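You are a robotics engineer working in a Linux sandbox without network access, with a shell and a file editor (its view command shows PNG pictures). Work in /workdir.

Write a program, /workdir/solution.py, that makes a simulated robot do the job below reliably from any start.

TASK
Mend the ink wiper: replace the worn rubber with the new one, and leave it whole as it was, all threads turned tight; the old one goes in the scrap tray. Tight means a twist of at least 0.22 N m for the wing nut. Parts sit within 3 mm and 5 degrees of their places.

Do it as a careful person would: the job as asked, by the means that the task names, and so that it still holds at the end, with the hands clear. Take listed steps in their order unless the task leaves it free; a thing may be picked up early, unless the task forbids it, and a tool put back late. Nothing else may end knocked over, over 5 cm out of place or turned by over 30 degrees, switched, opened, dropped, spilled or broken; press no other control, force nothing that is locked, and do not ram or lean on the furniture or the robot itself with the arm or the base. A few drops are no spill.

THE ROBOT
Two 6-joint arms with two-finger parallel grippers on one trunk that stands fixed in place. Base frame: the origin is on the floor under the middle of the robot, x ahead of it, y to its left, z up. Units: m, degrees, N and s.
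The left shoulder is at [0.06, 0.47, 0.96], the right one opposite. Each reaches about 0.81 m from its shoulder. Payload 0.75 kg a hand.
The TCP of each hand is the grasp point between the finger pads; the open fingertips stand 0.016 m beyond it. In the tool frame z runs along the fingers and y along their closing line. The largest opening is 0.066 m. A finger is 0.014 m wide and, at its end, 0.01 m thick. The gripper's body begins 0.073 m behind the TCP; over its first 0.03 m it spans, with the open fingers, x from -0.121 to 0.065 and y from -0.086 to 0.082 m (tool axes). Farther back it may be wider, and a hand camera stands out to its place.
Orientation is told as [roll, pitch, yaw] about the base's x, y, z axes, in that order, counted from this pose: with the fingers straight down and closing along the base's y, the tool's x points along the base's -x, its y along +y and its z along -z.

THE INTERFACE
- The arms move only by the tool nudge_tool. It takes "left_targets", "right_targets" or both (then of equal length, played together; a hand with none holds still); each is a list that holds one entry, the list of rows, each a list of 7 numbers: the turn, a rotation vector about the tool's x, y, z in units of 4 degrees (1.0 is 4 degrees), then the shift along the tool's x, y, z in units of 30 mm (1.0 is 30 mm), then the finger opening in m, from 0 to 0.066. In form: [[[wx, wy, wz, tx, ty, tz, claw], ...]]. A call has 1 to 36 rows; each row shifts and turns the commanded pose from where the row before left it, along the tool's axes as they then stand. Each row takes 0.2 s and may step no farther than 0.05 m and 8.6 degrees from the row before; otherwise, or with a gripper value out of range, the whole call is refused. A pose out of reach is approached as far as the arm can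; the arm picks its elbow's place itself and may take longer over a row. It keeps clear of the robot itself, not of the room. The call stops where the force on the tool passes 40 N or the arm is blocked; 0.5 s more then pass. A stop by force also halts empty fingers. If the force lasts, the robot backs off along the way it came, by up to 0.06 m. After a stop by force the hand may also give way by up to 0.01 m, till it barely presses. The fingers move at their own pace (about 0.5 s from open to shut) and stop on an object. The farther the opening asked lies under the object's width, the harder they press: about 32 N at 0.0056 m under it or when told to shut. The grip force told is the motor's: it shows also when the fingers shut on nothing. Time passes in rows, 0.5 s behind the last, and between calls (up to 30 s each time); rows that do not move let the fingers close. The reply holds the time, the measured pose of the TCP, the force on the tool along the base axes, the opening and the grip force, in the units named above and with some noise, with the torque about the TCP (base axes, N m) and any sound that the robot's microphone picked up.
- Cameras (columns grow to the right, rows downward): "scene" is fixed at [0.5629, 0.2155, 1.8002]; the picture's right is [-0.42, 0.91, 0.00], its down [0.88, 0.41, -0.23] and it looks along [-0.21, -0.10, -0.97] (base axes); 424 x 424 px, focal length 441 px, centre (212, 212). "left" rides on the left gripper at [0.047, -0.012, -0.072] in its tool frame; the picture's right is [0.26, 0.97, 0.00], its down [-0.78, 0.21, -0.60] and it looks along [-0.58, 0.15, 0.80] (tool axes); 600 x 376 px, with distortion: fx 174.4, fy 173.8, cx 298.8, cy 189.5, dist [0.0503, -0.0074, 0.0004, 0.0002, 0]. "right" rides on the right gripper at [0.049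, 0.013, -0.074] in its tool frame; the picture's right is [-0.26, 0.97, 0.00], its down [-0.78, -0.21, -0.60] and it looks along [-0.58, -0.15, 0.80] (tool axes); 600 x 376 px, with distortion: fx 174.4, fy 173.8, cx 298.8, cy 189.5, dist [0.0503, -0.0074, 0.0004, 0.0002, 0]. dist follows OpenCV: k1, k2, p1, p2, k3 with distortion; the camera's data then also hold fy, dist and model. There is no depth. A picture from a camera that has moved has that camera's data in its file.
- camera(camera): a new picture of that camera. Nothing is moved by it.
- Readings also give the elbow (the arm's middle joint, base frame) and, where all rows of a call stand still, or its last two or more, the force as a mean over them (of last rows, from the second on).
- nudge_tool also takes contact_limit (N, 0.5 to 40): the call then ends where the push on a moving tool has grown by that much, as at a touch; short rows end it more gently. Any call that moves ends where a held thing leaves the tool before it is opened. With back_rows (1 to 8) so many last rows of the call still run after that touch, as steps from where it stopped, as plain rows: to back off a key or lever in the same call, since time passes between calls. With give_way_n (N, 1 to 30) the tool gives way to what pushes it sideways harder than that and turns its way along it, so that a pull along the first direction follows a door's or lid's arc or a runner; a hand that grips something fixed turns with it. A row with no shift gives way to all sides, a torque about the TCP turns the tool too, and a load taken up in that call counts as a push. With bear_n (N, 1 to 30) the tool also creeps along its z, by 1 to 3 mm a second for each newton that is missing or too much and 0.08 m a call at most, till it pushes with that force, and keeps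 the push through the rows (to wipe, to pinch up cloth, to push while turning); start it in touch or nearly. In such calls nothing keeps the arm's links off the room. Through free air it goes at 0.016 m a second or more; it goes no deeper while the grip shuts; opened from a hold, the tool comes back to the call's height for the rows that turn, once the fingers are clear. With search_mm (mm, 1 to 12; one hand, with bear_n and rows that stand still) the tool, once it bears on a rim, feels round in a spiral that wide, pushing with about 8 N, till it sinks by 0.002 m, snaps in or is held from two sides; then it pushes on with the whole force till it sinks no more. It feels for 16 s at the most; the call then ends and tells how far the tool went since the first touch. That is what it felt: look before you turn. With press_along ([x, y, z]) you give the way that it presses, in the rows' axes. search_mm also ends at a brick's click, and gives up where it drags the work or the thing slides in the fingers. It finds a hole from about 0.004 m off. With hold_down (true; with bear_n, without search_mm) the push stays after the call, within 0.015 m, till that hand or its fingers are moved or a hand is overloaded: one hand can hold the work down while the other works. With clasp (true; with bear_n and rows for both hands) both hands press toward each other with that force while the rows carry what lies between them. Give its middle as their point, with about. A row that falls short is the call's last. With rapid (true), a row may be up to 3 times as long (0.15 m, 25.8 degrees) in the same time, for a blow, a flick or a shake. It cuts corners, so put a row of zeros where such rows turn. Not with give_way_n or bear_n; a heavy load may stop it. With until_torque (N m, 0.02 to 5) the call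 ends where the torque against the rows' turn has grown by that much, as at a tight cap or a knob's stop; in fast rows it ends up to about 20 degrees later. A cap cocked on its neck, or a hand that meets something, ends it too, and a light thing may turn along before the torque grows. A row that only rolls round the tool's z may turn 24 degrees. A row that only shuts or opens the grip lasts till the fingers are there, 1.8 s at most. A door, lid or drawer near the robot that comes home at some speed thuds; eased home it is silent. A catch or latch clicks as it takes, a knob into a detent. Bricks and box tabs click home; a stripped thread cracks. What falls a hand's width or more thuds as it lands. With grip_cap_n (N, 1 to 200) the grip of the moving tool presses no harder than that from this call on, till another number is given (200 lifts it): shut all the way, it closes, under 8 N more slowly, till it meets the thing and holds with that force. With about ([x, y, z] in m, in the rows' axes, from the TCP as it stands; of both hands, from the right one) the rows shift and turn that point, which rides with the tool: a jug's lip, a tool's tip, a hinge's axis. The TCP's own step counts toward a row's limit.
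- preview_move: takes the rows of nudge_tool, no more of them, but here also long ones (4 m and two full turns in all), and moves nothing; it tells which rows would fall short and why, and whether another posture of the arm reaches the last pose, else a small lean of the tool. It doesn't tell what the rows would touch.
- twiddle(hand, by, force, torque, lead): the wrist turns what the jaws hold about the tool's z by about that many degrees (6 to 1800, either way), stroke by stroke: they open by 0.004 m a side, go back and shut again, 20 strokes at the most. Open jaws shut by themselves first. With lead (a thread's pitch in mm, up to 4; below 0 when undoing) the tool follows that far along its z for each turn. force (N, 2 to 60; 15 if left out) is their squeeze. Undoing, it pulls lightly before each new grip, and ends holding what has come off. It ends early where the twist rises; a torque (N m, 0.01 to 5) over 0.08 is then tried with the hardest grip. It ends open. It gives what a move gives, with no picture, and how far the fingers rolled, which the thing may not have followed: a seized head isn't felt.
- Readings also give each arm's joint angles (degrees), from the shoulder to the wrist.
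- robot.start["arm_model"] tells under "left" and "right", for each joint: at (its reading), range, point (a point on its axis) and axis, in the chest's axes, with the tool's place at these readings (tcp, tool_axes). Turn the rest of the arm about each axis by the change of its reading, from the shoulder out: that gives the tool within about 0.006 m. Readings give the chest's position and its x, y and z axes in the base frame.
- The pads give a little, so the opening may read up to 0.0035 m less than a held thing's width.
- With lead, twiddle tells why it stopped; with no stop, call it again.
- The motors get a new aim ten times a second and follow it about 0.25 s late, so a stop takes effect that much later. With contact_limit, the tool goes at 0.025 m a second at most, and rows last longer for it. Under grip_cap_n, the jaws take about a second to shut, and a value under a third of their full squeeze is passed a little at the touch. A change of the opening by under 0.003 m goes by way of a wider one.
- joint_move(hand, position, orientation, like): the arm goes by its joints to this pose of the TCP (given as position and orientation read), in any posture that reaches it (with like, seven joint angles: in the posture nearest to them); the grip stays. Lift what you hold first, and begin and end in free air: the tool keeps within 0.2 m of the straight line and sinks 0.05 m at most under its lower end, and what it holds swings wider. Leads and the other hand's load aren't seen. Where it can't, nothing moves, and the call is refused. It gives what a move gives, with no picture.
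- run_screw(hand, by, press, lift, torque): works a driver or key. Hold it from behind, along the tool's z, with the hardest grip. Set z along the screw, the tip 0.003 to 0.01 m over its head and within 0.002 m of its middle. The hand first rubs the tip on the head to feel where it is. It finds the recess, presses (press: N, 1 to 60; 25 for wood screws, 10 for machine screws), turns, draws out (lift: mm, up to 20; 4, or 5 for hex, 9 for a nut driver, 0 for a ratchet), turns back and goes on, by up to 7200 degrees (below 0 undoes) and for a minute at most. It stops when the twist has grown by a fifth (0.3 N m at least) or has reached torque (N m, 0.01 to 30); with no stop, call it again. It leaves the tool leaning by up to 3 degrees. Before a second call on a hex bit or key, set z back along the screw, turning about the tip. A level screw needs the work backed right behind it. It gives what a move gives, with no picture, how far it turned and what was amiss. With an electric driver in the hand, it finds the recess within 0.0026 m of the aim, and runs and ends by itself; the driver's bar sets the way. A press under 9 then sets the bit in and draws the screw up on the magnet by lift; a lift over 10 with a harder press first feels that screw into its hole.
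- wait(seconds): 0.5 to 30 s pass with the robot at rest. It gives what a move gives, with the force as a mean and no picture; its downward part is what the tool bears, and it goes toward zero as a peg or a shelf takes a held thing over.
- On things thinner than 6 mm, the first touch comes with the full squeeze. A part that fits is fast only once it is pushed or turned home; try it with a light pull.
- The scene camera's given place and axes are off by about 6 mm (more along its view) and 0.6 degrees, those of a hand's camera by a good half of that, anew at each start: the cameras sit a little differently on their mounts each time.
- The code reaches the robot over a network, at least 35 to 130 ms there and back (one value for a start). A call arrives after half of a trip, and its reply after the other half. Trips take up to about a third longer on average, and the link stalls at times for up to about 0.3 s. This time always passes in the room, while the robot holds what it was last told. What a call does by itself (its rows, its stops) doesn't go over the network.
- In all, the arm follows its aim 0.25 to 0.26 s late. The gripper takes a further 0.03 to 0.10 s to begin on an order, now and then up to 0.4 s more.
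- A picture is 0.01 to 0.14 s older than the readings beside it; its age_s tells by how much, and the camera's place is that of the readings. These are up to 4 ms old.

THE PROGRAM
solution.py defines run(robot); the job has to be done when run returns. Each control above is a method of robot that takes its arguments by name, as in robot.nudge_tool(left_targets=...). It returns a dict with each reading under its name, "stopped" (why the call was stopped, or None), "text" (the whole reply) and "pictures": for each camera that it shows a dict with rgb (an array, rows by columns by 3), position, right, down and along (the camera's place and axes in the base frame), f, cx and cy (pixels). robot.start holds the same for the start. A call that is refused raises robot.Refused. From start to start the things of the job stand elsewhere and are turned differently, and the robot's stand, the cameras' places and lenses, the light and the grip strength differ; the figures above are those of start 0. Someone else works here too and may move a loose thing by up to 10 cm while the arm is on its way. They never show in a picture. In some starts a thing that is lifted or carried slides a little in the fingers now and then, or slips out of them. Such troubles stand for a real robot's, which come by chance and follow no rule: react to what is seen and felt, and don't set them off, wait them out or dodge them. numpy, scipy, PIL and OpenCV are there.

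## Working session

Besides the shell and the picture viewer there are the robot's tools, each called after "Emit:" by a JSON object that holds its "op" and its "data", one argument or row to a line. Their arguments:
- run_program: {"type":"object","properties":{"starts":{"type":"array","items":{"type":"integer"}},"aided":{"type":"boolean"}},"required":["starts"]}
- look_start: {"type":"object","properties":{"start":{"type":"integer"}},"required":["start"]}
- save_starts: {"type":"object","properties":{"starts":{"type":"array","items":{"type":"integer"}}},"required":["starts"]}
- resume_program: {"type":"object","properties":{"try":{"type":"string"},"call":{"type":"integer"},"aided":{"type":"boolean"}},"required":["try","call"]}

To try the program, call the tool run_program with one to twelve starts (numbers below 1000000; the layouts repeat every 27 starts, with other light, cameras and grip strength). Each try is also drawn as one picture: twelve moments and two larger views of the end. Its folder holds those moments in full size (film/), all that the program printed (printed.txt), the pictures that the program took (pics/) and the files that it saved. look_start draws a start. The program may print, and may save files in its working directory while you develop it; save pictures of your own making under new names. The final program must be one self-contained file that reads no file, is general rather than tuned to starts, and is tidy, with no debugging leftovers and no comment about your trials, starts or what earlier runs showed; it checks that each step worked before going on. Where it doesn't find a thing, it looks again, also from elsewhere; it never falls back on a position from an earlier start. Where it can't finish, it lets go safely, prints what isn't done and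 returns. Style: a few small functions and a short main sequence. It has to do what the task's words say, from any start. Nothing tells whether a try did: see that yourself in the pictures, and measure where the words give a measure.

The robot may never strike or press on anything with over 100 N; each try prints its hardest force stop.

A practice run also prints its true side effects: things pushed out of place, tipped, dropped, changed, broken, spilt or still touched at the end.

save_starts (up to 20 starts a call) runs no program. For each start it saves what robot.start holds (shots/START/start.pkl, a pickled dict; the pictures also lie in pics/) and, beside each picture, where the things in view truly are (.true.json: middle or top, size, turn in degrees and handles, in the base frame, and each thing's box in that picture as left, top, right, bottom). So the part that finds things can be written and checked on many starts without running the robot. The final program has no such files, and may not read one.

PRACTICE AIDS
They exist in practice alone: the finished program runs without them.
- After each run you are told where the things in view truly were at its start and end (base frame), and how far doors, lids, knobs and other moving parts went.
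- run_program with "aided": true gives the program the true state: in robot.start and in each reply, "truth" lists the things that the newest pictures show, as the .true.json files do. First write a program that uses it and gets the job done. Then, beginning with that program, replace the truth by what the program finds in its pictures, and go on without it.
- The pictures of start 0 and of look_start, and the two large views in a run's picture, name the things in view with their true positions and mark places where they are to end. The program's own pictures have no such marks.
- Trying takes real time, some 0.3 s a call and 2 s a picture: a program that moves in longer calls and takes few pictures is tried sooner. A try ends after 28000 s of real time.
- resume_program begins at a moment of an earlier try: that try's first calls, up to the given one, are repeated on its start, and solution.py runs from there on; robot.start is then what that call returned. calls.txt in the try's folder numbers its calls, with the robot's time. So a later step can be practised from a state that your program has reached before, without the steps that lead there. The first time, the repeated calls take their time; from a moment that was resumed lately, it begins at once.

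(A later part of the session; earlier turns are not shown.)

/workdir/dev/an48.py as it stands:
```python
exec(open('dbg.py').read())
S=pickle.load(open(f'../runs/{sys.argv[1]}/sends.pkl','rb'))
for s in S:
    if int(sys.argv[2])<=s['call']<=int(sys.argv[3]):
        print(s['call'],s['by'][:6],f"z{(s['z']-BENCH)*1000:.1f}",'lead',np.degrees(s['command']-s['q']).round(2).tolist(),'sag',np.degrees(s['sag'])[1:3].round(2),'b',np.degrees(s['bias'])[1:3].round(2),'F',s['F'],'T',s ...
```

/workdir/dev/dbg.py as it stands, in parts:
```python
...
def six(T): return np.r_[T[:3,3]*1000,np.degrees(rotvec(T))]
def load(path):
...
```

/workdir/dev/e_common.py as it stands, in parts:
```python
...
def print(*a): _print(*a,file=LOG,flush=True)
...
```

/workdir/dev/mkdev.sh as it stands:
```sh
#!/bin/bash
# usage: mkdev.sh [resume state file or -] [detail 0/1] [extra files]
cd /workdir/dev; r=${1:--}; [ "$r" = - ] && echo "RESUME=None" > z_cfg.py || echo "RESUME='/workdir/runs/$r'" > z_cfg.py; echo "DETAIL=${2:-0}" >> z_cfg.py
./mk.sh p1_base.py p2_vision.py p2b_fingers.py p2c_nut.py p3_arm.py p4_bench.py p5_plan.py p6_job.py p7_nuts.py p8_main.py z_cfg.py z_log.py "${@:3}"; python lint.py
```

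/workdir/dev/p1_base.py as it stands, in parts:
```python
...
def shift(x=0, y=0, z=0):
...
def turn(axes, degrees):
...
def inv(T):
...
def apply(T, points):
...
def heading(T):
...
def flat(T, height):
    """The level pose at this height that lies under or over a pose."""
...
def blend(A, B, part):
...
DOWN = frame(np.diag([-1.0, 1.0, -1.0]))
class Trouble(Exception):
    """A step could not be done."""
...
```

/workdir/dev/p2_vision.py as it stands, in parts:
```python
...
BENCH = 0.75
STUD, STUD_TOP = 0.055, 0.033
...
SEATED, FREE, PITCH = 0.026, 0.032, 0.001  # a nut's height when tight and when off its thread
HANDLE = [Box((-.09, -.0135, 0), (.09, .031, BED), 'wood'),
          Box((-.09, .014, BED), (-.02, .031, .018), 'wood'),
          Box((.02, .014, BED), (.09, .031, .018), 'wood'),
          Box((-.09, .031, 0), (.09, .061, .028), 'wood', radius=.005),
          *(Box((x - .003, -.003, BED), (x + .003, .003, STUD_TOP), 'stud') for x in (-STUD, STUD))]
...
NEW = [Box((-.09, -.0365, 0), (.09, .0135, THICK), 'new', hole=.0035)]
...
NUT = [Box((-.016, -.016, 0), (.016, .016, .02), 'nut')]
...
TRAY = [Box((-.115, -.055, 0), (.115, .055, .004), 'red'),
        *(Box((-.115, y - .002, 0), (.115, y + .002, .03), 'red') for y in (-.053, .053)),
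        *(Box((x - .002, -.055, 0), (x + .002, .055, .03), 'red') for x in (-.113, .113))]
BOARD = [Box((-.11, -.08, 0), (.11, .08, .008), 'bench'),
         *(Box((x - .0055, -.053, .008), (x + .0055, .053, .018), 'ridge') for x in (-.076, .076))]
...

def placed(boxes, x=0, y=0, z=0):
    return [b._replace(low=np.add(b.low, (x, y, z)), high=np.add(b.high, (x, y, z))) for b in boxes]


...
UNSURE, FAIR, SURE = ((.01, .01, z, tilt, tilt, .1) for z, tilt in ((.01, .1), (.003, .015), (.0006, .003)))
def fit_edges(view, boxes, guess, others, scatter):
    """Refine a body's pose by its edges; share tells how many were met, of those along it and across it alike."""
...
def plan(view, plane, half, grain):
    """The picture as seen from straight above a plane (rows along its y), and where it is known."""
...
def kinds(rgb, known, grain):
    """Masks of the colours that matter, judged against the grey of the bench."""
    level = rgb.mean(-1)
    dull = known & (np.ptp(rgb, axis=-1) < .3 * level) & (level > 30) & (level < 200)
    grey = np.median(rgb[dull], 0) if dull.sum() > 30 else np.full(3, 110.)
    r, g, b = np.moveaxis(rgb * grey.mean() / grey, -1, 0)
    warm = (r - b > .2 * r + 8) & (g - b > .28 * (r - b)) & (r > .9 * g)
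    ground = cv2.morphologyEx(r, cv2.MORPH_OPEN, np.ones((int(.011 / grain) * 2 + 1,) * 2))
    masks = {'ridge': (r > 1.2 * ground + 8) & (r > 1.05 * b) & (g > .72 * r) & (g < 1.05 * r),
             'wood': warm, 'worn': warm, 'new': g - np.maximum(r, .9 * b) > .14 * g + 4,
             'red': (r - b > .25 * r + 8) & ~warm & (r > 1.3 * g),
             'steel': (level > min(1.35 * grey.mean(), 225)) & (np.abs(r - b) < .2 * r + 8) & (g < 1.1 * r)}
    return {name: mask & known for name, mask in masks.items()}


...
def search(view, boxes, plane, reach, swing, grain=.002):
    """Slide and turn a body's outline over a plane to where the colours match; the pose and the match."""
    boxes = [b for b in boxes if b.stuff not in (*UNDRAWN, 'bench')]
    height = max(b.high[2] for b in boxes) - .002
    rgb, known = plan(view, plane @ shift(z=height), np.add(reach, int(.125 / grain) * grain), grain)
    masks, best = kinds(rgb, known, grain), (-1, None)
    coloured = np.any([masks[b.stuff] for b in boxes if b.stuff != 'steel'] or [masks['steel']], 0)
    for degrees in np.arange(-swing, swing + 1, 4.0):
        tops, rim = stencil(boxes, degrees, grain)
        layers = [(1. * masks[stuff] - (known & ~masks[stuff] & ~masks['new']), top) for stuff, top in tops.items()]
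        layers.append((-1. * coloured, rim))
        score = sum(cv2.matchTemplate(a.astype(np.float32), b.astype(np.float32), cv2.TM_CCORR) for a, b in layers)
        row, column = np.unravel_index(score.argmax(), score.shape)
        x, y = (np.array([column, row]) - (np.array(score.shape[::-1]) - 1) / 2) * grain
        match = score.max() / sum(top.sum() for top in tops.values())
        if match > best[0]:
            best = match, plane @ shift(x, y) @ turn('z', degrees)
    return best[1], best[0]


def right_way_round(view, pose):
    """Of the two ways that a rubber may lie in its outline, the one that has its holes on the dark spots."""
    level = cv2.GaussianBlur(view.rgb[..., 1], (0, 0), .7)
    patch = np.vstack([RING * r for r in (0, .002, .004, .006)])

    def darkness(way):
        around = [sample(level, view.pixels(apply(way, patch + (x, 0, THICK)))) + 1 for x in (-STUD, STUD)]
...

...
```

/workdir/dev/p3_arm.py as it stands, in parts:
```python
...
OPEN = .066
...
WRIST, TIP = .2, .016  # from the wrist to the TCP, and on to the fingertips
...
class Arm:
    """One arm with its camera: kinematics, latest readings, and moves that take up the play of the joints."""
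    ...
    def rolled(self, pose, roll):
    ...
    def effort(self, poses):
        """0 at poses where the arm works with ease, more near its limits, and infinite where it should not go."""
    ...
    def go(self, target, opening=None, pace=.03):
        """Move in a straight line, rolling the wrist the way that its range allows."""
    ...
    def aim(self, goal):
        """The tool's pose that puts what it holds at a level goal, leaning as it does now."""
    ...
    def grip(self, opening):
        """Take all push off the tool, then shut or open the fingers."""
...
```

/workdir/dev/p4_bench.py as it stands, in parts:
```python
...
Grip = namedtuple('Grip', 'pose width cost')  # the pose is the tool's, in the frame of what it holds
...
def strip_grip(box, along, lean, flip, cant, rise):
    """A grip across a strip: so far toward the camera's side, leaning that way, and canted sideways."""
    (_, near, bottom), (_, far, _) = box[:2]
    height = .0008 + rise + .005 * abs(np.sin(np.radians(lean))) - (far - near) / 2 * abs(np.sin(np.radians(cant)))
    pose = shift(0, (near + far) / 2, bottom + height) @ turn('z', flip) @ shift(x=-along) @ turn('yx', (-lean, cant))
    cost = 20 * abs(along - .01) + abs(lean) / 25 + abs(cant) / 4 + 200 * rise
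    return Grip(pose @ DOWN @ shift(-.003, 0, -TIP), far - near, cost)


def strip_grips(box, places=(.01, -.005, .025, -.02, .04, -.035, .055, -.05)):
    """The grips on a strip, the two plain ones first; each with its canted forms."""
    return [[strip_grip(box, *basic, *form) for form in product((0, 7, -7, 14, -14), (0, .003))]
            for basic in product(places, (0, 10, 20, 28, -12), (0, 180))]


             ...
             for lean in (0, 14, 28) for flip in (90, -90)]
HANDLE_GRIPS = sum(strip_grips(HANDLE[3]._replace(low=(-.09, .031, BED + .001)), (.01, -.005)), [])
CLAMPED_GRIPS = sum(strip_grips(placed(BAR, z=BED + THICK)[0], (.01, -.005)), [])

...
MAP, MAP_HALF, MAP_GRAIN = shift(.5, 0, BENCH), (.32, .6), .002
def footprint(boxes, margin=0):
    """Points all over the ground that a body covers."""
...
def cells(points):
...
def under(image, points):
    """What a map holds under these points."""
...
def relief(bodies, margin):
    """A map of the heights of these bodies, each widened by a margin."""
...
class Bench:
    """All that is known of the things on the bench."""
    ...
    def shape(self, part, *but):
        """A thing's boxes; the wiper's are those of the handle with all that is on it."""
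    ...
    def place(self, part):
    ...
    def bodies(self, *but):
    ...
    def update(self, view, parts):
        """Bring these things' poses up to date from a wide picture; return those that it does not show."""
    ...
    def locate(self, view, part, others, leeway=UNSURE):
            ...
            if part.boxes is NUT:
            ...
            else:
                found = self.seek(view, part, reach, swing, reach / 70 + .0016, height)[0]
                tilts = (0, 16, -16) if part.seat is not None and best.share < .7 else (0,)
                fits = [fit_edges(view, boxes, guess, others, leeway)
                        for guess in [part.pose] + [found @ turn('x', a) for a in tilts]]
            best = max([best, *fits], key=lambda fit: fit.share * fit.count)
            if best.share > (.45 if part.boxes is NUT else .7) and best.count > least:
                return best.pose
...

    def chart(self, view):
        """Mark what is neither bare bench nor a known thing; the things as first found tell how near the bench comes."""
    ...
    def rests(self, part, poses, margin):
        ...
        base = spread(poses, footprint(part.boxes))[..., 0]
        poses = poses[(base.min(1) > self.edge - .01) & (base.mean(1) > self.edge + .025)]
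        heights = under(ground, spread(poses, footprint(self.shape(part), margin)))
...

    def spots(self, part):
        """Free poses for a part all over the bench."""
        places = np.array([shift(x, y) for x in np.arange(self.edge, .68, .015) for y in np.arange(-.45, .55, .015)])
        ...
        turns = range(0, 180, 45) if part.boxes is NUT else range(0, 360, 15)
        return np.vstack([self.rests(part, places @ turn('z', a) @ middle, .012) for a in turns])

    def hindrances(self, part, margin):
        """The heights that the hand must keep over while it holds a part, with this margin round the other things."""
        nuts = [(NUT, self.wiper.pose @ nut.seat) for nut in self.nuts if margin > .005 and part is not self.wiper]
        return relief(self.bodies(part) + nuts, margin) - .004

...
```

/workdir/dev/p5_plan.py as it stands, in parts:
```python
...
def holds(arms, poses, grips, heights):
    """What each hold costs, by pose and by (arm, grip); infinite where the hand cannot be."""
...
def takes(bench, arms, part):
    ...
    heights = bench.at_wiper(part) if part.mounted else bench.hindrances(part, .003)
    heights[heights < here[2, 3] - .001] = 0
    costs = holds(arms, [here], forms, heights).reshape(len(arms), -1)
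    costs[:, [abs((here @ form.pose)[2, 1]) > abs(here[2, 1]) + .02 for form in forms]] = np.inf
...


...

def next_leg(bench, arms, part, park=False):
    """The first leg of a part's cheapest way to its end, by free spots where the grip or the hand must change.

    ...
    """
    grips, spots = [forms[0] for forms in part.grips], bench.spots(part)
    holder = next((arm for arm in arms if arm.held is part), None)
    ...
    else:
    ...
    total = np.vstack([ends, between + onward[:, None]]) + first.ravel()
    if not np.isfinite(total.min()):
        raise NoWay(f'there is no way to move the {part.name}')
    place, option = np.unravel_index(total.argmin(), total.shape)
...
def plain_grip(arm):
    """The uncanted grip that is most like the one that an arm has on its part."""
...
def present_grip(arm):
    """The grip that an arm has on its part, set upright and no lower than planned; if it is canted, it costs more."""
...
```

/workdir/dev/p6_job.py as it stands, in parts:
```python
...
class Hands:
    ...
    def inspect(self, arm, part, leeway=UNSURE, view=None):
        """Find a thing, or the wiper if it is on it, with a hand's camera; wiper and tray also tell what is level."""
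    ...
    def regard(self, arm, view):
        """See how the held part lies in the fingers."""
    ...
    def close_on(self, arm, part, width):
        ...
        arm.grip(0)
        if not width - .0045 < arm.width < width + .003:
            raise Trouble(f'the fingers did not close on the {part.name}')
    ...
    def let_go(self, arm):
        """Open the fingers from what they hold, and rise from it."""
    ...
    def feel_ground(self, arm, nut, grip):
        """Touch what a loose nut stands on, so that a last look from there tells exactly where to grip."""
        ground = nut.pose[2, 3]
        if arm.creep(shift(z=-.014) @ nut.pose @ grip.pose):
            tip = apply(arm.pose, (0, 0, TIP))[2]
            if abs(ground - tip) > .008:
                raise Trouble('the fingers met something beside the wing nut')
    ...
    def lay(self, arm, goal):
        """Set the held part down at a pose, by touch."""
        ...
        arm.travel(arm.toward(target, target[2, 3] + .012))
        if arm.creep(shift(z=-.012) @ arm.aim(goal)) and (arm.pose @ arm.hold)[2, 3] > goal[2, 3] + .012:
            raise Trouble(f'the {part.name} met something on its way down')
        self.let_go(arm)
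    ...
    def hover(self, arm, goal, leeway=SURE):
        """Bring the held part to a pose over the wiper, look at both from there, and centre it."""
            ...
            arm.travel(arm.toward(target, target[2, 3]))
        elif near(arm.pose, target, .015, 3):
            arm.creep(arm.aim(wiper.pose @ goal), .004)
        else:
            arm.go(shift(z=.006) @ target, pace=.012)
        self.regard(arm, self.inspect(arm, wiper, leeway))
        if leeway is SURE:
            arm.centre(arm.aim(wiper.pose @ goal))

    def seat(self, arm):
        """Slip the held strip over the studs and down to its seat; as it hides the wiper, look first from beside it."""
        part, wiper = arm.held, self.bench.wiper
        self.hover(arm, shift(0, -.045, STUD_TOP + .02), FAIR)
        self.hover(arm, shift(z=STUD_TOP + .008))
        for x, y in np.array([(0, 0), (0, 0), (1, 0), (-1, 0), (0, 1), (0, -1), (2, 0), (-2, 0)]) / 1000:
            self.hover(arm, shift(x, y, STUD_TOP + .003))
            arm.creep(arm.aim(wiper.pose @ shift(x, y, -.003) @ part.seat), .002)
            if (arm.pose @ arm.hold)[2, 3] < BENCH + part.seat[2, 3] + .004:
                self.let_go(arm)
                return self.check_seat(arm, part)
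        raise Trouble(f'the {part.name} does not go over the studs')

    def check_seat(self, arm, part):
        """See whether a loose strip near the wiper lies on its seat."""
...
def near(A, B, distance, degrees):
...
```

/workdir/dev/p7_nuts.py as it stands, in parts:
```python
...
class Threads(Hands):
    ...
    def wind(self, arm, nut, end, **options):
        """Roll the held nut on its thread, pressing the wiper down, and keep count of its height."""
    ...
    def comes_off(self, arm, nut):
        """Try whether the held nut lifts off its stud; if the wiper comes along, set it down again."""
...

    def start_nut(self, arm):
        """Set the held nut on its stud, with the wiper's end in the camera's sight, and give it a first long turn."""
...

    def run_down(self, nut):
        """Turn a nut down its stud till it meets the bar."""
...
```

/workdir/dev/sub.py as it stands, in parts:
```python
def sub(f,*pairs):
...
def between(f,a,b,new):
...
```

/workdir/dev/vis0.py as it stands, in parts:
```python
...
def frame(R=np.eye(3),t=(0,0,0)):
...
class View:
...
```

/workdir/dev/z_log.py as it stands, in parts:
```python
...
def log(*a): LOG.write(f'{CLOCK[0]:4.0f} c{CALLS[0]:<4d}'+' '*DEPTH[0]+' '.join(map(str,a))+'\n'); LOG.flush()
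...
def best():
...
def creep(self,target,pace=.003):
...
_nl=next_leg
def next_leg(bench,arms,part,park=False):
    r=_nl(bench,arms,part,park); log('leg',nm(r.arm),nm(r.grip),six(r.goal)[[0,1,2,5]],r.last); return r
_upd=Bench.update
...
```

View /workdir/runs/027_start34/film.png

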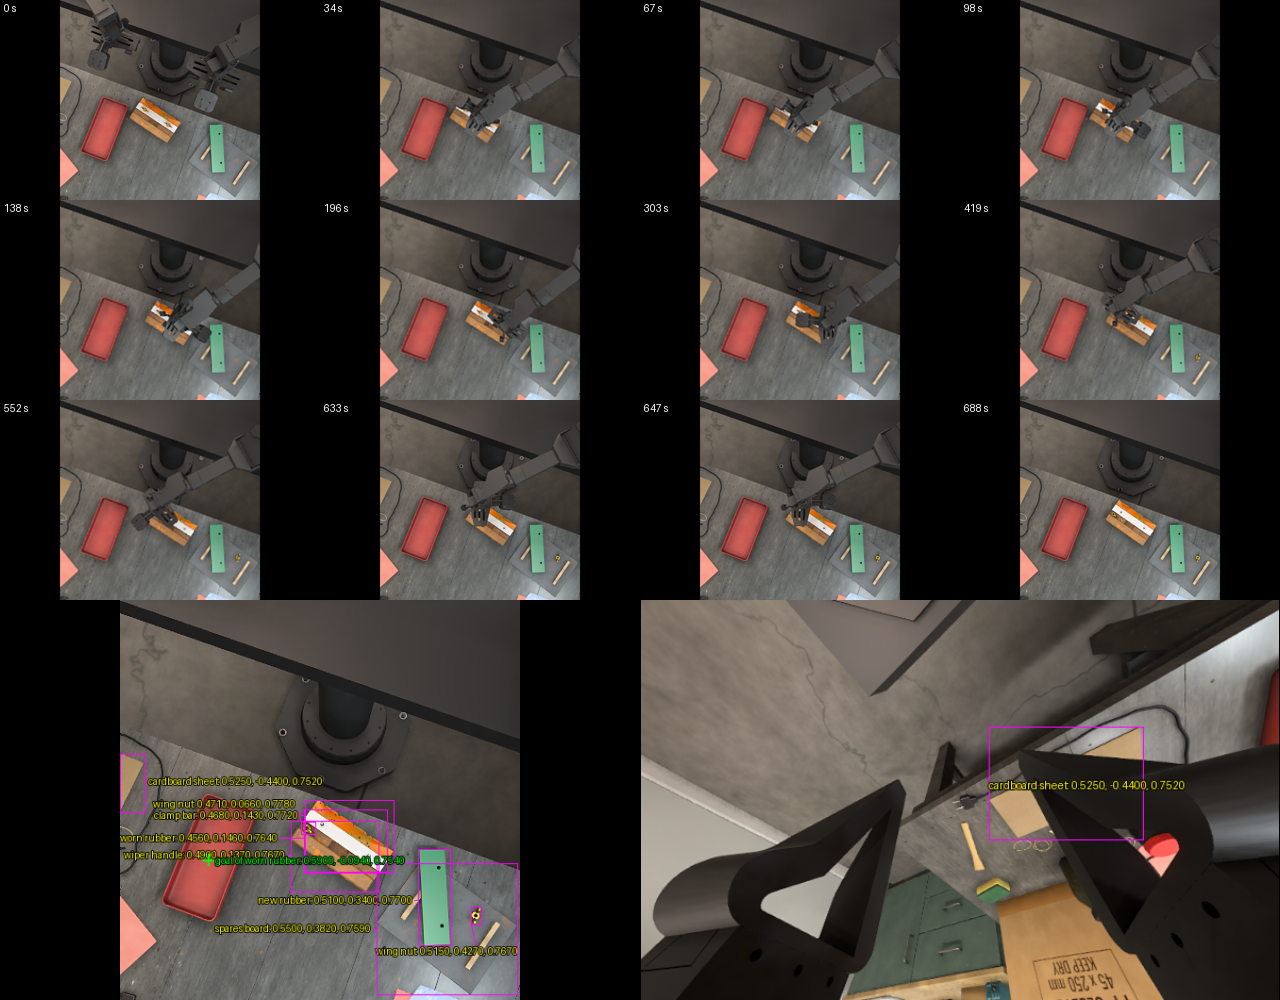

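```bash
cd /workdir/dev; cat > an51.py <<'E'
exec(open('/workdir/dev/dbg.py').read())
S=pickle.load(open('../runs/027_start34/state290.pkl','rb'))
class R: pass
r=R(); r.start=S['start']; arms=[Arm(r,s) for s in('left','right')]; b=Bench()
for p,d in zip(b.parts,S['parts']): p.__dict__.update(d)
for a,d in zip(arms,S['arms']): a.__dict__.update(d)
b.edge=S['edge']; print('edge',b.edge,'wiper',six(b.wiper.pose),[a.offset for a in arms],[six(frame(a.skew)) for a in arms])
sh=pickle.load(open('../runs/027_start34/shots.pkl','rb'))[-1]
print(sh['call'],six(sh['tool']))
v=View(r.start['pictures']['scene']); b.chart(v); b.clutter[190:520,:170]&=~plan(v,MAP,MAP_HALF,MAP_GRAIN)[1][190:520,:170]
nut=b.nuts[1]; nut.pose=b.place(nut); nut.mounted=False
arm=arms[0]; arm.held=nut; arm.hold=inv(sh['tool'])@sh['found'][-1][1]
spots=b.spots(nut); print(len(spots))
im=np.clip(plan(v,MAP,MAP_HALF,MAP_GRAIN)[0][:,:,::-1],0,255).astype(np.uint8).copy(); im[b.clutter]=im[b.clutter]//2+np.array([120,0,0],np.uint8)
g=[present_grip(arm),plain_grip(arm)]
e=np.isfinite(arm.effort(spots@g[0].pose)); h=np.isfinite(holds([arm],spots,g,b.hindrances(nut,.008))).any(1); print(e.sum(),h.sum())
for c,k in zip(cells(spots[:,:3,3]),e*1+h): cv2.circle(im,tuple(map(int,c)),2,[(0,0,255),(0,255,255),(0,255,0)][min(k,2)],-1) if k else cv2.circle(im,tuple(map(int,c)),0,(0,0,255),-1)
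cv2.imwrite('a.png',cv2.resize(im[::-1][:420],None,fx=1.6,fy=1.6))
try: print(next_leg(b,arms,nut,True))
except Trouble as t: print(t)
E
python an51.py
```

```text
edge 0.4337649333819569 wiper [ 465.01  142.35  750.     -0.     -0.   -102.67] [array([-0.  , -0.01, -0.  ]), array([0., 0., 0.])] [array([ 0.  ,  0.  ,  0.  ,  1.27, -3.38, -4.36]), array([0., 0., 0., 0., 0., 0.])]
482 [ 447.33   87.84  822.8  -142.38  103.23   -3.01]
624
1 2
Leg(arm=<__main__.Arm object at 0x7fa5239102f0>, grip=Grip(pose=array([[-0.  , -1.  ,  0.  ,  0.  ],
       [-1.  ,  0.  ,  0.  ,  0.  ],
       [ 0.  ,  0.  , -1.  ,  0.02],
       [ 0.  ,  0.  ,  0.  ,  1.  ]]), width=0.0335, cost=0.0), goal=array([[ 0.  , -1.  ,  0.  ,  0.58],
       [ 1.  ,  0.  ,  0.  ,  0.23],
       [ 0.  ,  0.  ,  1.  ,  0.75],
       [ 0.  ,  0.  ,  0.  ,  1.  ]]), last=np.False_)
```

View /workdir/dev/a.png

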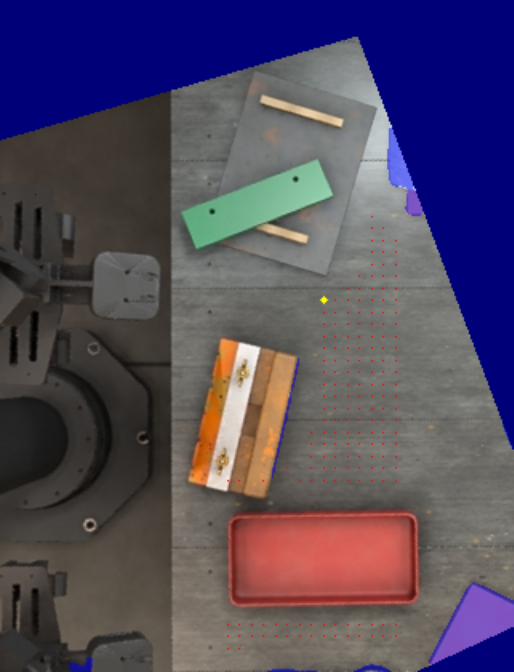

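```bash
cd /workdir/dev; python an48.py 027_start36 75 92; python an48.py 027_start34 41 50; python an49.py 027 2>&1 | tail -12 | cut -c1-200
```

```text
75 steer z48.9 lead [-0.16, -3.94, -0.2, -0.04, -1.09, 0.04] sag [-2.82 -0.18] b [-0.67  0.76] F [3.9, 7.3, -8.6] T 0.04 wip
77 go z37.7 lead [-0.06, -4.45, -0.22, 0.38, 0.14, -0.37] sag [-2.86 -0.18] b [-0.96  0.61] F [15.8, 17.1, -11.8] T -0.01 wip
78 go z41.8 lead [-0.13, -4.16, -1.22, 0.55, -0.15, -0.02] sag [-3.04 -0.4 ] b [-1.15  0.39] F [3.4, 4.5, -11.6] T -0.06 wip
79 steer z45.1 lead [-0.19, -2.24, -1.05, 0.76, -0.71, 0.28] sag [-3.02 -0.52] b [-1.11  0.29] F [1.6, 1.3, -5.8] T 0.11 wip
80 steer z46.5 lead [-0.28, -1.97, -0.8, 0.86, 0.01, 0.48] sag [-2.93 -0.52] b [-1.   0.3] F [4.9, 5.8, -5.5] T 0.1 wip
81 steer z46.9 lead [-0.01, -1.65, -0.6, 0.7, 0.0, 0.18] sag [-2.75 -0.51] b [-0.83  0.3 ] F [3.8, 3.8, -5.5] T -0.05 wip
82 steer z47.4 lead [-0.08, -1.33, -0.47, 0.74, -0.14, 0.18] sag [-2.53 -0.53] b [-0.62  0.29] F [1.6, 1.2, -3.9] T -0.05 wip
83 press z267.2 lead [-0.07, -0.68, -0.63, -0.02, 0.12, -0.23] sag [-0.54 -0.47] b [-0.06 -0.07] F [1.7, 0.8, -2.1] T -0.02 
84 grip z267.3 lead [-0.07, -0.6, -0.66, -0.01, 0.18, -0.23] sag [-0.52 -0.48] b [-0.04 -0.08] F [1.3, 0.9, -1.6] T 0.02 
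85 steer z49.7 lead [-0.0, -3.35, -0.74, 0.52, -0.48, 0.44] sag [-2.56 -0.53] b [-0.66  0.28] F [2.9, 2.1, -9.4] T -0.07 wip
86 steer z55.4 lead [0.17, -3.2, -0.91, 0.5, -0.36, 0.29] sag [-2.55 -0.56] b [-0.64  0.26] F [5.0, 3.8, -9.9] T 0.03 wip
87 steer z60.9 lead [0.19, -3.12, -0.96, 0.3, 0.33, -0.23] sag [-2.51 -0.59] b [-0.6   0.23] F [6.6, 6.7, -8.7] T 0.0 wip
88 steer z65.8 lead [-0.05, -3.1, -1.03, 0.18, 0.56, -0.27] sag [-2.48 -0.64] b [-0.56  0.19] F [7.2, 5.7, -9.3] T -0.09 wip
89 steer z70.9 lead [-0.15, -3.0, -1.18, -0.03, 0.42, -0.49] sag [-2.43 -0.71] b [-0.51  0.12] F [6.0, 6.1, -9.1] T -0.1 wip
90 go z87.3 lead [-0.03, -3.05, -0.9, 0.75, -0.2, 0.4] sag [-2.4  -0.68] b [-0.49  0.16] F [3.0, 3.2, -6.9] T 0.04 wip
91 go z58.8 lead [0.14, -1.03, -1.17, 0.16, -0.36, -0.1] sag [-2.21 -0.73] b [-0.29  0.1 ] F [-7.5, -7.2, -2.5] T 0.0 wip
92 steer z56.6 lead [-0.18, -1.0, -0.69, 0.7, -0.12, 0.23] sag [-2.05 -0.7 ] b [-0.14  0.12] F [-4.8, -5.3, -1.9] T -0.04 wip
41 press z35.8 lead [0.02, -1.24, -0.5, 0.04, 0.12, -0.03] sag [-1.28 -0.44] b [ 0.   -0.04] F [5.6, -3.5, -0.9] T -0.03 
42 grip z35.8 lead [0.02, -1.21, -0.56, 0.04, 0.15, -0.02] sag [-1.28 -0.44] b [ 0.   -0.04] F [5.9, -3.9, 1.8] T -0.02 
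43 steer z36.2 lead [-0.01, -2.78, -0.79, -0.05, 0.03, 0.05] sag [-1.86 -0.68] b [-0.1  0. ] F [0.5, -0.6, -6.9] T 0.06 wip
44 steer z36.9 lead [-0.01, -2.94, -1.11, 0.1, 0.22, 0.24] sag [-1.97 -0.72] b [-0.21 -0.03] F [9.1, -6.9, -7.9] T -0.02 wip
45 steer z39.2 lead [-0.13, -3.07, -1.0, 0.15, 0.12, 0.13] sag [-2.09 -0.72] b [-0.33 -0.03] F [3.4, -2.4, -8.8] T 0.01 wip
46 steer z41.1 lead [-0.16, -3.11, -1.15, 0.09, 0.24, 0.03] sag [-2.19 -0.76] b [-0.43 -0.07] F [2.3, -1.1, -8.3] T 0.04 wip
47 steer z53.3 lead [-0.16, -2.4, -0.71, 0.11, -0.03, -0.18] sag [-2.05 -0.66] b [-0.28  0.04] F [1.0, -0.7, -2.9] T 0.05 wip
50 press z60.7 lead [-0.01, -1.06, -0.43, -0.11, 0.25, 0.08] sag [-1.57 -0.37] b [-0.28  0.04] F [9.9, -7.4, -2.4] T 0.04 
027_start29 |U 2/4 0/4 3/1 |U |R -4/1 |R
027_start32 |U 3/3 |U |R
027_start34 |U -0/3 -0/3 |U -0/4 -1/4
027_start36 |U 1/3 -0/4 |U |R |R
027_start38 |U 1/4 -1/4 |U 4/2 |R -0/4 |R
027_start39 |U 9/1 |U 0/3 -1/3 |R
027_start45 |U 0/6 -0/5 |U |R |R
027_start49 |U 1/3 -1/3 |U 9/6
```

```bash
cd /workdir/dev; mkdir -p old/v27; cp p*.py z_log.py old/v27/; cat sub.py; cat > e28.py <<'E'
from sub import *
sub('p2_vision.py',
("""             'wood': warm, 'worn': warm, 'new': g - np.maximum(r, .9 * b) > .14 * g + 4,
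""","""             'wood': warm, 'worn': warm * np.where(b < .38 * r, 1, .6), 'new': g - np.maximum(r, .9 * b) > .14 * g + 4,
"""),
("return {name: mask & known for name, mask in masks.items()}","return {name: 1. * mask * known for name, mask in masks.items()}"),
("""    coloured = np.any([masks[b.stuff] for b in boxes if b.stuff != 'steel'] or [masks['steel']], 0)
""","""    coloured = np.max([masks[b.stuff] for b in boxes if b.stuff != 'steel'] or [masks['steel']], 0) == 1
"""),
("layers = [(1. * masks[stuff] - (known & ~masks[stuff] & ~masks['new']), top) for stuff, top in tops.items()]",
 "layers = [(masks[stuff] - known * (masks[stuff] + masks['new'] == 0), top) for stuff, top in tops.items()]"),
("def right_way_round(view, pose):",'''def leaning(view, boxes, level):
    """Poses in which a strip that shows about at this level pose may stand on the bench and lean on something."""
    middle, eye = shift(*np.add(*boxes[0][:2]) / 2), view.pose[:3, 3]
    ray = (level @ middle)[:3, 3] - eye
    for tilt in (30, -30, 48, -48, 66, -66):
        height = BENCH + extent(boxes[0], tilt)[1] / 2
        plane = shift(*eye + ray * (height - eye[2]) / ray[2]) @ turn('xz', (tilt, heading(level))) @ inv(middle)
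        pose = search(view, boxes, plane, .03, 4)[0]
        yield right_way_round(view, pose) if boxes is NEW else pose


def right_way_round(view, pose):'''))
sub('p1_base.py',("def placed(boxes",'''def extent(box, degrees):
    """How wide and how high a box stands when it is tilted about its length."""
    return (np.abs(turn('x', degrees)[:3, :3]) @ np.subtract(box.high, box.low))[1:]


def placed(boxes'''))
sub('p4_bench.py',
("""    (_, near, bottom), (_, far, _) = box[:2]
    height = .0008 + rise + .005 * abs(np.sin(np.radians(lean))) - (far - near) / 2 * abs(np.sin(np.radians(cant)))
    pose = shift(0, (near + far) / 2, bottom + height) @ turn('z', flip) @ shift(x=-along) @ turn('yx', (-lean, cant))
    cost = 20 * abs(along - .01) + abs(lean) / 25 + abs(cant) / 4 + 200 * rise
    return Grip(pose @ DOWN @ shift(-.003, 0, -TIP), far - near, cost)
""","""    height = .0008 + rise + .005 * abs(np.sin(np.radians(lean))) - extent(box, cant)[1] / 2
    pose = shift(*np.add(*box[:2]) / 2) @ turn('xz', (cant, flip)) @ shift(-along, 0, height) @ turn('y', -lean)
    cost = 20 * abs(along - .01) + abs(lean) / 25 + abs(cant) / 4 + 200 * rise
    return Grip(pose @ DOWN @ shift(-.003, 0, -TIP), extent(box, 0)[0], cost)
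"""),
("""def strip_grips(box, places=(.01, -.005, .025, -.02, .04, -.035, .055, -.05)):
    \"\"\"The grips on a strip, the two plain ones first; each with its canted forms.\"\"\"
    return [[strip_grip(box, *basic, *form) for form in product((0, 7, -7, 14, -14), (0, .003))]
""","""def strip_grips(box, places=(.01, -.005, .025, -.02, .04, -.035, .055, -.05), steepest=35):
    \"\"\"The grips on a strip, the two plain ones first; each with its canted forms.\"\"\"
    forms = list(product(sorted(range(-steepest, steepest + 1, 7), key=abs), (0, .003)))
    return [[strip_grip(box, *basic, *form) for form in forms]
"""),
("(.01, -.005)), [])\nCLAMPED","(.01, -.005), 14), [])\nCLAMPED"),
("[0], (.01, -.005)), [])","[0], (.01, -.005), 14), [])"),
("""                tilts = (0, 16, -16) if part.seat is not None and best.share < .7 else (0,)
                fits = [fit_edges(view, boxes, guess, others, leeway)
                        for guess in [part.pose] + [found @ turn('x', a) for a in tilts]]
""","""                guesses = [part.pose, found]
                if part.seat is not None:
                    guesses += [found @ turn('x', 16), found @ turn('x', -16)]
                    guesses += leaning(view, boxes, found) if height == BENCH + .018 else []
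                fits = [fit_edges(view, boxes, guess, others, leeway) for guess in guesses]
"""),
("if best.share > (.45 if part.boxes is NUT else .7) and","if best.share > (.45 if part.boxes is NUT else .7 if part.seat is None else .88) and"),
("(base.mean(1) > self.edge + .025)]","(base.mean(1) > self.edge + max(2 * margin, .008))]"),
("""    def spots(self, part):
        \"\"\"Free poses for a part all over the bench.\"\"\"""","""    def spots(self, part, margin):
        \"\"\"Free poses for a part all over the bench.\"\"\""""),
("@ middle, .012) for a in turns]","@ middle, margin) for a in turns]"),
("return relief(self.bodies(part) + nuts, margin) - .004","return relief(self.bodies(part) + nuts, margin) - (.004 if margin < .01 else .001)"),
)
sub('p5_plan.py',
("""    heights[heights < here[2, 3] - .001] = 0
""","""    base = apply(here, footprint(part.boxes))[:, 2]
    low = (heights < max(base.mean(), BENCH) - .001) & (relief([(HANDLE, bench.wiper.pose)], .003) == BENCH)
    heights[low] = np.minimum(heights[low], base.min() - .004)
"""),
("def next_leg(bench, arms, part, park=False):","def next_leg(bench, arms, part, park=False, room=.012):"),
("bench.spots(part)","bench.spots(part, room)"),
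("""    if not np.isfinite(total.min()):
        raise NoWay""","""    if not np.isfinite(total.min(initial=np.inf)):
        if room > .004:
            return next_leg(bench, arms, part, park, .004)
        raise NoWay"""))
sub('p6_job.py',
("if not width - .0045 < arm.width < width + .003:","if not .8 * width - .003 < arm.width < width + .003:"),
("""        ground = nut.pose[2, 3]
        if arm.creep(shift(z=-.014) @ nut.pose @ grip.pose):
            tip = apply(arm.pose, (0, 0, TIP))[2]
""","""        board = self.bench.board.pose
        beside = nut.pose[2, 3] if board is None else under(relief([(BOARD[:1], board)], .045), nut.pose[:3, 3])
        if arm.creep(shift(z=-.014) @ nut.pose @ grip.pose):
            tip = apply(arm.pose, (0, 0, TIP))[2]
            ground = min(nut.pose[2, 3], max(nut.pose[2, 3], beside), key=lambda height: abs(height - tip))
"""),
("Touch what a loose nut stands on, so that","Touch the bench or board by a loose nut, so that"),
("""        if arm.creep(shift(z=-.012) @ arm.aim(goal)) and (arm.pose @ arm.hold)[2, 3] > goal[2, 3] + .012:
""","""        touched = arm.creep(shift(z=-.012) @ arm.aim(goal))
        if touched and apply(arm.pose @ arm.hold, footprint(part.boxes))[:, 2].min() > goal[2, 3] + .012:
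"""),
("""        elif near(arm.pose, target, .015, 3):
            arm.creep(arm.aim(wiper.pose @ goal), .004)
        else:
            arm.go(shift(z=.006) @ target, pace=.012)
        self.regard(arm, self.inspect(arm, wiper, leeway))
        if leeway is SURE:
""","""        elif not near(arm.pose, target, .015, 3):
            arm.go(shift(z=.006) @ target, pace=.012)
        elif arm.creep(arm.aim(wiper.pose @ goal), .004):
            return
        self.regard(arm, self.inspect(arm, wiper, leeway))
        if leeway is SURE:
"""),
("""        self.hover(arm, shift(0, -.045, STUD_TOP + .02), FAIR)
""","""        for _ in range(2):
            self.hover(arm, shift(0, -.045, STUD_TOP + .02), FAIR)
"""),
("""            arm.creep(arm.aim(wiper.pose @ shift(x, y, -.003) @ part.seat), .002)
            if (arm.pose @ arm.hold)[2, 3] < BENCH + part.seat[2, 3] + .004:
                self.let_go(arm)
                return self.check_seat(arm, part)
        raise Trouble(f'the {part.name} does not go over the studs')
""","""            if self.slip_on(arm, wiper.pose @ shift(x, y) @ part.seat):
                self.let_go(arm)
                return self.check_seat(arm, part)
        raise Trouble(f'the {part.name} does not go over the studs')

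    def slip_on(self, arm, seat):
        \"\"\"Lower the held strip to its seat, and tell whether it got there; ease it off the handle's shoulder if need be.\"\"\"
        for forward in (0, .0015, .003):
            if forward:
                arm.creep(arm.aim(flat(seat, height + .003) @ shift(y=-forward)))
            arm.creep(arm.aim(seat @ shift(0, -forward, -.003)), .002)
            height = (arm.pose @ arm.hold)[2, 3]
            if not seat[2, 3] + .004 < height < BENCH + STUD_TOP - .006:
                break
        return height < seat[2, 3] + .004
"""))
sub('p7_nuts.py',
(between('p7_nuts.py',"    def start_nut(","    def run_down("),'''    def perch(self, arm, stud):
        """Set the held nut on its stud; tell whether it comes to rest as high as it should if it is held right."""
        wiper = self.bench.wiper
        self.hover(arm, shift(z=.035) @ stud, FAIR)
        self.hover(arm, shift(z=.012) @ stud)
        for _ in range(4):
            self.hover(arm, shift(z=.004) @ stud)
            arm.creep(arm.aim(wiper.pose @ stud @ shift(z=-.005)), .002)
            self.regard(arm, self.inspect(arm, wiper))
            miss = np.abs((inv(wiper.pose @ stud) @ arm.pose @ arm.hold)[:3, 3])
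            if miss[2] > .0035 or miss[:2].max() < .001:
                break
        return miss[2] < .0035

    def start_nut(self, arm):
        """Give the held nut a first long turn on its stud and pull at it; unless it holds, lay it down for a new grip."""
        nut, wiper = arm.held, self.bench.wiper
        stud = shift(nut.seat[0, 3], 0, FREE)
        tools = (inv(wiper.pose) @ arm.rolled(wiper.pose @ stud @ inv(arm.hold), roll) for roll in (150, 110, 70))
        tool = next(t for t in tools if t[0, 0] * np.sign(stud[0, 3]) > -.8)  # its camera sees the wiper's end
        stud = stud @ turn('z', heading(tool @ arm.hold))
        if self.perch(arm, stud):
            nut.seat, nut.mounted = stud, True
            self.wind(arm, nut, -160, pace=12)
            if not self.comes_off(arm, nut):
                return self.let_go(arm)
        arm.creep(shift(z=.008) @ arm.pose)
        nut.pose = arm.pose @ arm.hold
        self.lay(arm, next_leg(self.bench, self.arms, nut, True).goal)

'''))
sub('z_log.py',("def next_leg(bench,arms,part,park=False):\n    r=_nl(bench,arms,part,park);","def next_leg(bench,arms,part,park=False,*a):\n    if a: log('tight spots')\n    r=_nl(bench,arms,part,park,*a);"))
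E
python e28.py && ./mkdev.sh - 0; cat lint.py simhook.py
```

```text
def sub(f,*pairs):
    s=open(f).read()
    for a,b in pairs:
        assert s.count(a)>=1,(f,a)
        s=s.replace(a,b)
    open(f,'w').write(s)
def between(f,a,b,new):
    s=open(f).read(); i=s.index(a); j=s.index(b,i) if b else len(s)
    open(f,'w').write(s[:i]+new+s[j:])
import ast,sys,builtins
src=open('/workdir/solution.py').read(); t=ast.parse(src)
names=set(dir(builtins))
for n in ast.walk(t):
    if isinstance(n,(ast.FunctionDef,ast.ClassDef)): names.add(n.name)
    elif isinstance(n,ast.Name) and isinstance(n.ctx,ast.Store): names.add(n.id)
    elif isinstance(n,ast.arg): names.add(n.arg)
    elif isinstance(n,ast.alias): names.add(n.asname or n.name)
    elif isinstance(n,ast.ExceptHandler) and n.name: names.add(n.name)
used={n.id for n in ast.walk(t) if isinstance(n,ast.Name) and isinstance(n.ctx,ast.Load)}|{n.attr for n in ast.walk(t) if isinstance(n,ast.Attribute)}
print('undefined',{n.id for n in ast.walk(t) if isinstance(n,ast.Name) and n.id not in names})
print('unused',[n.name for n in ast.walk(t) if isinstance(n,ast.FunctionDef) and n.name not in used and n.name[:2]!='__'],[x.id for n in t.body if isinstance(n,ast.Assign) for x in ast.walk(n) if isinstance(x,ast.Name) and isinstance(x.ctx,ast.Store) and x.id not in used])
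Traceback (most recent call last):
  File "/workdir/dev/e28.py", line 24, in <module>
    sub('p1_base.py',("def placed(boxes",'''def extent(box, degrees):
    ~~~^^^^^^^^^^^^^^^^^^^^^^^^^^^^^^^^^^^^^^^^^^^^^^^^^^^^^^^^^^^^^^
  File "/workdir/dev/sub.py", line 4, in sub
    assert s.count(a)>=1,(f,a)
           ^^^^^^^^^^^^^
AssertionError: ('p1_base.py', 'def placed(boxes')
```

```bash
cd /workdir/dev; cp old/v27/*.py .; python - <<'E'
s=open('e28.py').read()
s=s.replace("sub('p1_base.py',(\"def placed","sub('p2_vision.py',(\"def placed")
s=s.replace("""sub('p7_nuts.py',
(between('p7_nuts.py',"    def start_nut(","    def run_down("),'''""","""between('p7_nuts.py',"    def start_nut(","    def run_down(",'''""").replace("""True).goal)

'''))""","""True).goal)

''')""")
open('e28.py','w').write(s)
E
python e28.py && ./mkdev.sh - 0; cat simhook.py; grep -n "def placed" p*.py
```

```text
undefined set()
unused [] []

p2_vision.py:38:def placed(boxes, x=0, y=0, z=0):
```

```bash
cd /workdir/dev; cat > z_chaos.py <<'E'
# ---- practice only: let strips fall on purpose, to try the recovery
RNG=[None]; DROPS={}
_go=Arm.go
def go(self,target,opening=None,pace=.03):
    p=self.held
    if RNG[0] is None: RNG[0]=np.random.default_rng(int(abs(self.read[0,3])*1e6))
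    if p and p.seat is not None and p.boxes is not NUT and J[0] and DROPS.get(p.name,0)<{'worn rubber':3,'new rubber':2,'clamp bar':1}[p.name]:
        b=J[0].bench; A,B=self.pose,target
        for part in RNG[0].permutation(np.linspace(.1,1,10)):
            P=blend(A,B,part); H=P@self.hold; pts=apply(H,footprint(p.boxes))
            over=np.mean(under(relief([(b.shape(b.wiper),b.wiper.pose),(TRAY[1:],b.tray.pose)],0),pts)>BENCH+.005)
            if H[2,3]>BENCH+.045 and over>.08 and pts[:,0].mean()>b.edge+.02 and RNG[0].random()<.12:
                DROPS[p.name]=DROPS.get(p.name,0)+1
                _go(self,P,None,pace); log('CHAOS drop',p.name,six(inv(b.wiper.pose)@self.pose@self.hold))
                hold=self.hold; self.grip(min(self.width+.006,OPEN)); self.grip(0); self.held,self.hold=p,hold; self.adrift=True
                raise Trouble('dropped on purpose')
    _go(self,target,opening,pace)
Arm.go=go
E
python - <<'E'
from sub import *
sub('p8_main.py',("import","import")) if 0 else None
E
(python plansim.py 1 0.004 5 7 9 2 12 | cut -c1-330) ; ./mkdev.sh - 0 z_chaos.py
```

```text
5 W:l0.4(104,32) Ul1.0 Ul0.6 bar:l0.8 old:l1.1 new:l0.0S bar:l0.4S nut:l0.0Sl1.0 nut:l0.0Sl0.6 old:l1.4 old:r1.1T W:l0.5(104,32) OK home 5,1 [21s]
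7 W:l0.0(22,8) Ul0.0 Ul1.1 bar:l0.8 old:r1.1T new:l0.0S bar:l0.8S nut:l0.0Sl0.0 nut:l0.0Sl1.1 W:l0.0(22,8) OK home 5,2 [11s]
9 W:r1.1(78,40) Ul0.0 Ur0.8 bar:l0.4 old:r0.8T new:l0.3S bar:l0.4S nut:l0.0Sl0.0 nut:r0.0Sr0.8 W:r1.1(78,40) OK home 6,0 [10s]
2 new:l0.0 W:r0.8(71,0) Ul0.0 Ur0.0 bar:l0.7 old:r0.4T new:l0.0S bar:l0.4S nut:l0.0Sl0.0 nut:r0.0Sr0.0 W:r0.8(71,0) OK home 8,0 [13s]
12 Ur0.0 Ur0.0 bar:r0.0 old:r0.0T new:r0.8S bar:r0.0S nut:r0.0Sr0.0 nut:r0.0Sr0.0 OK home 7,1 [20s]
undefined set()
unused [] []
```

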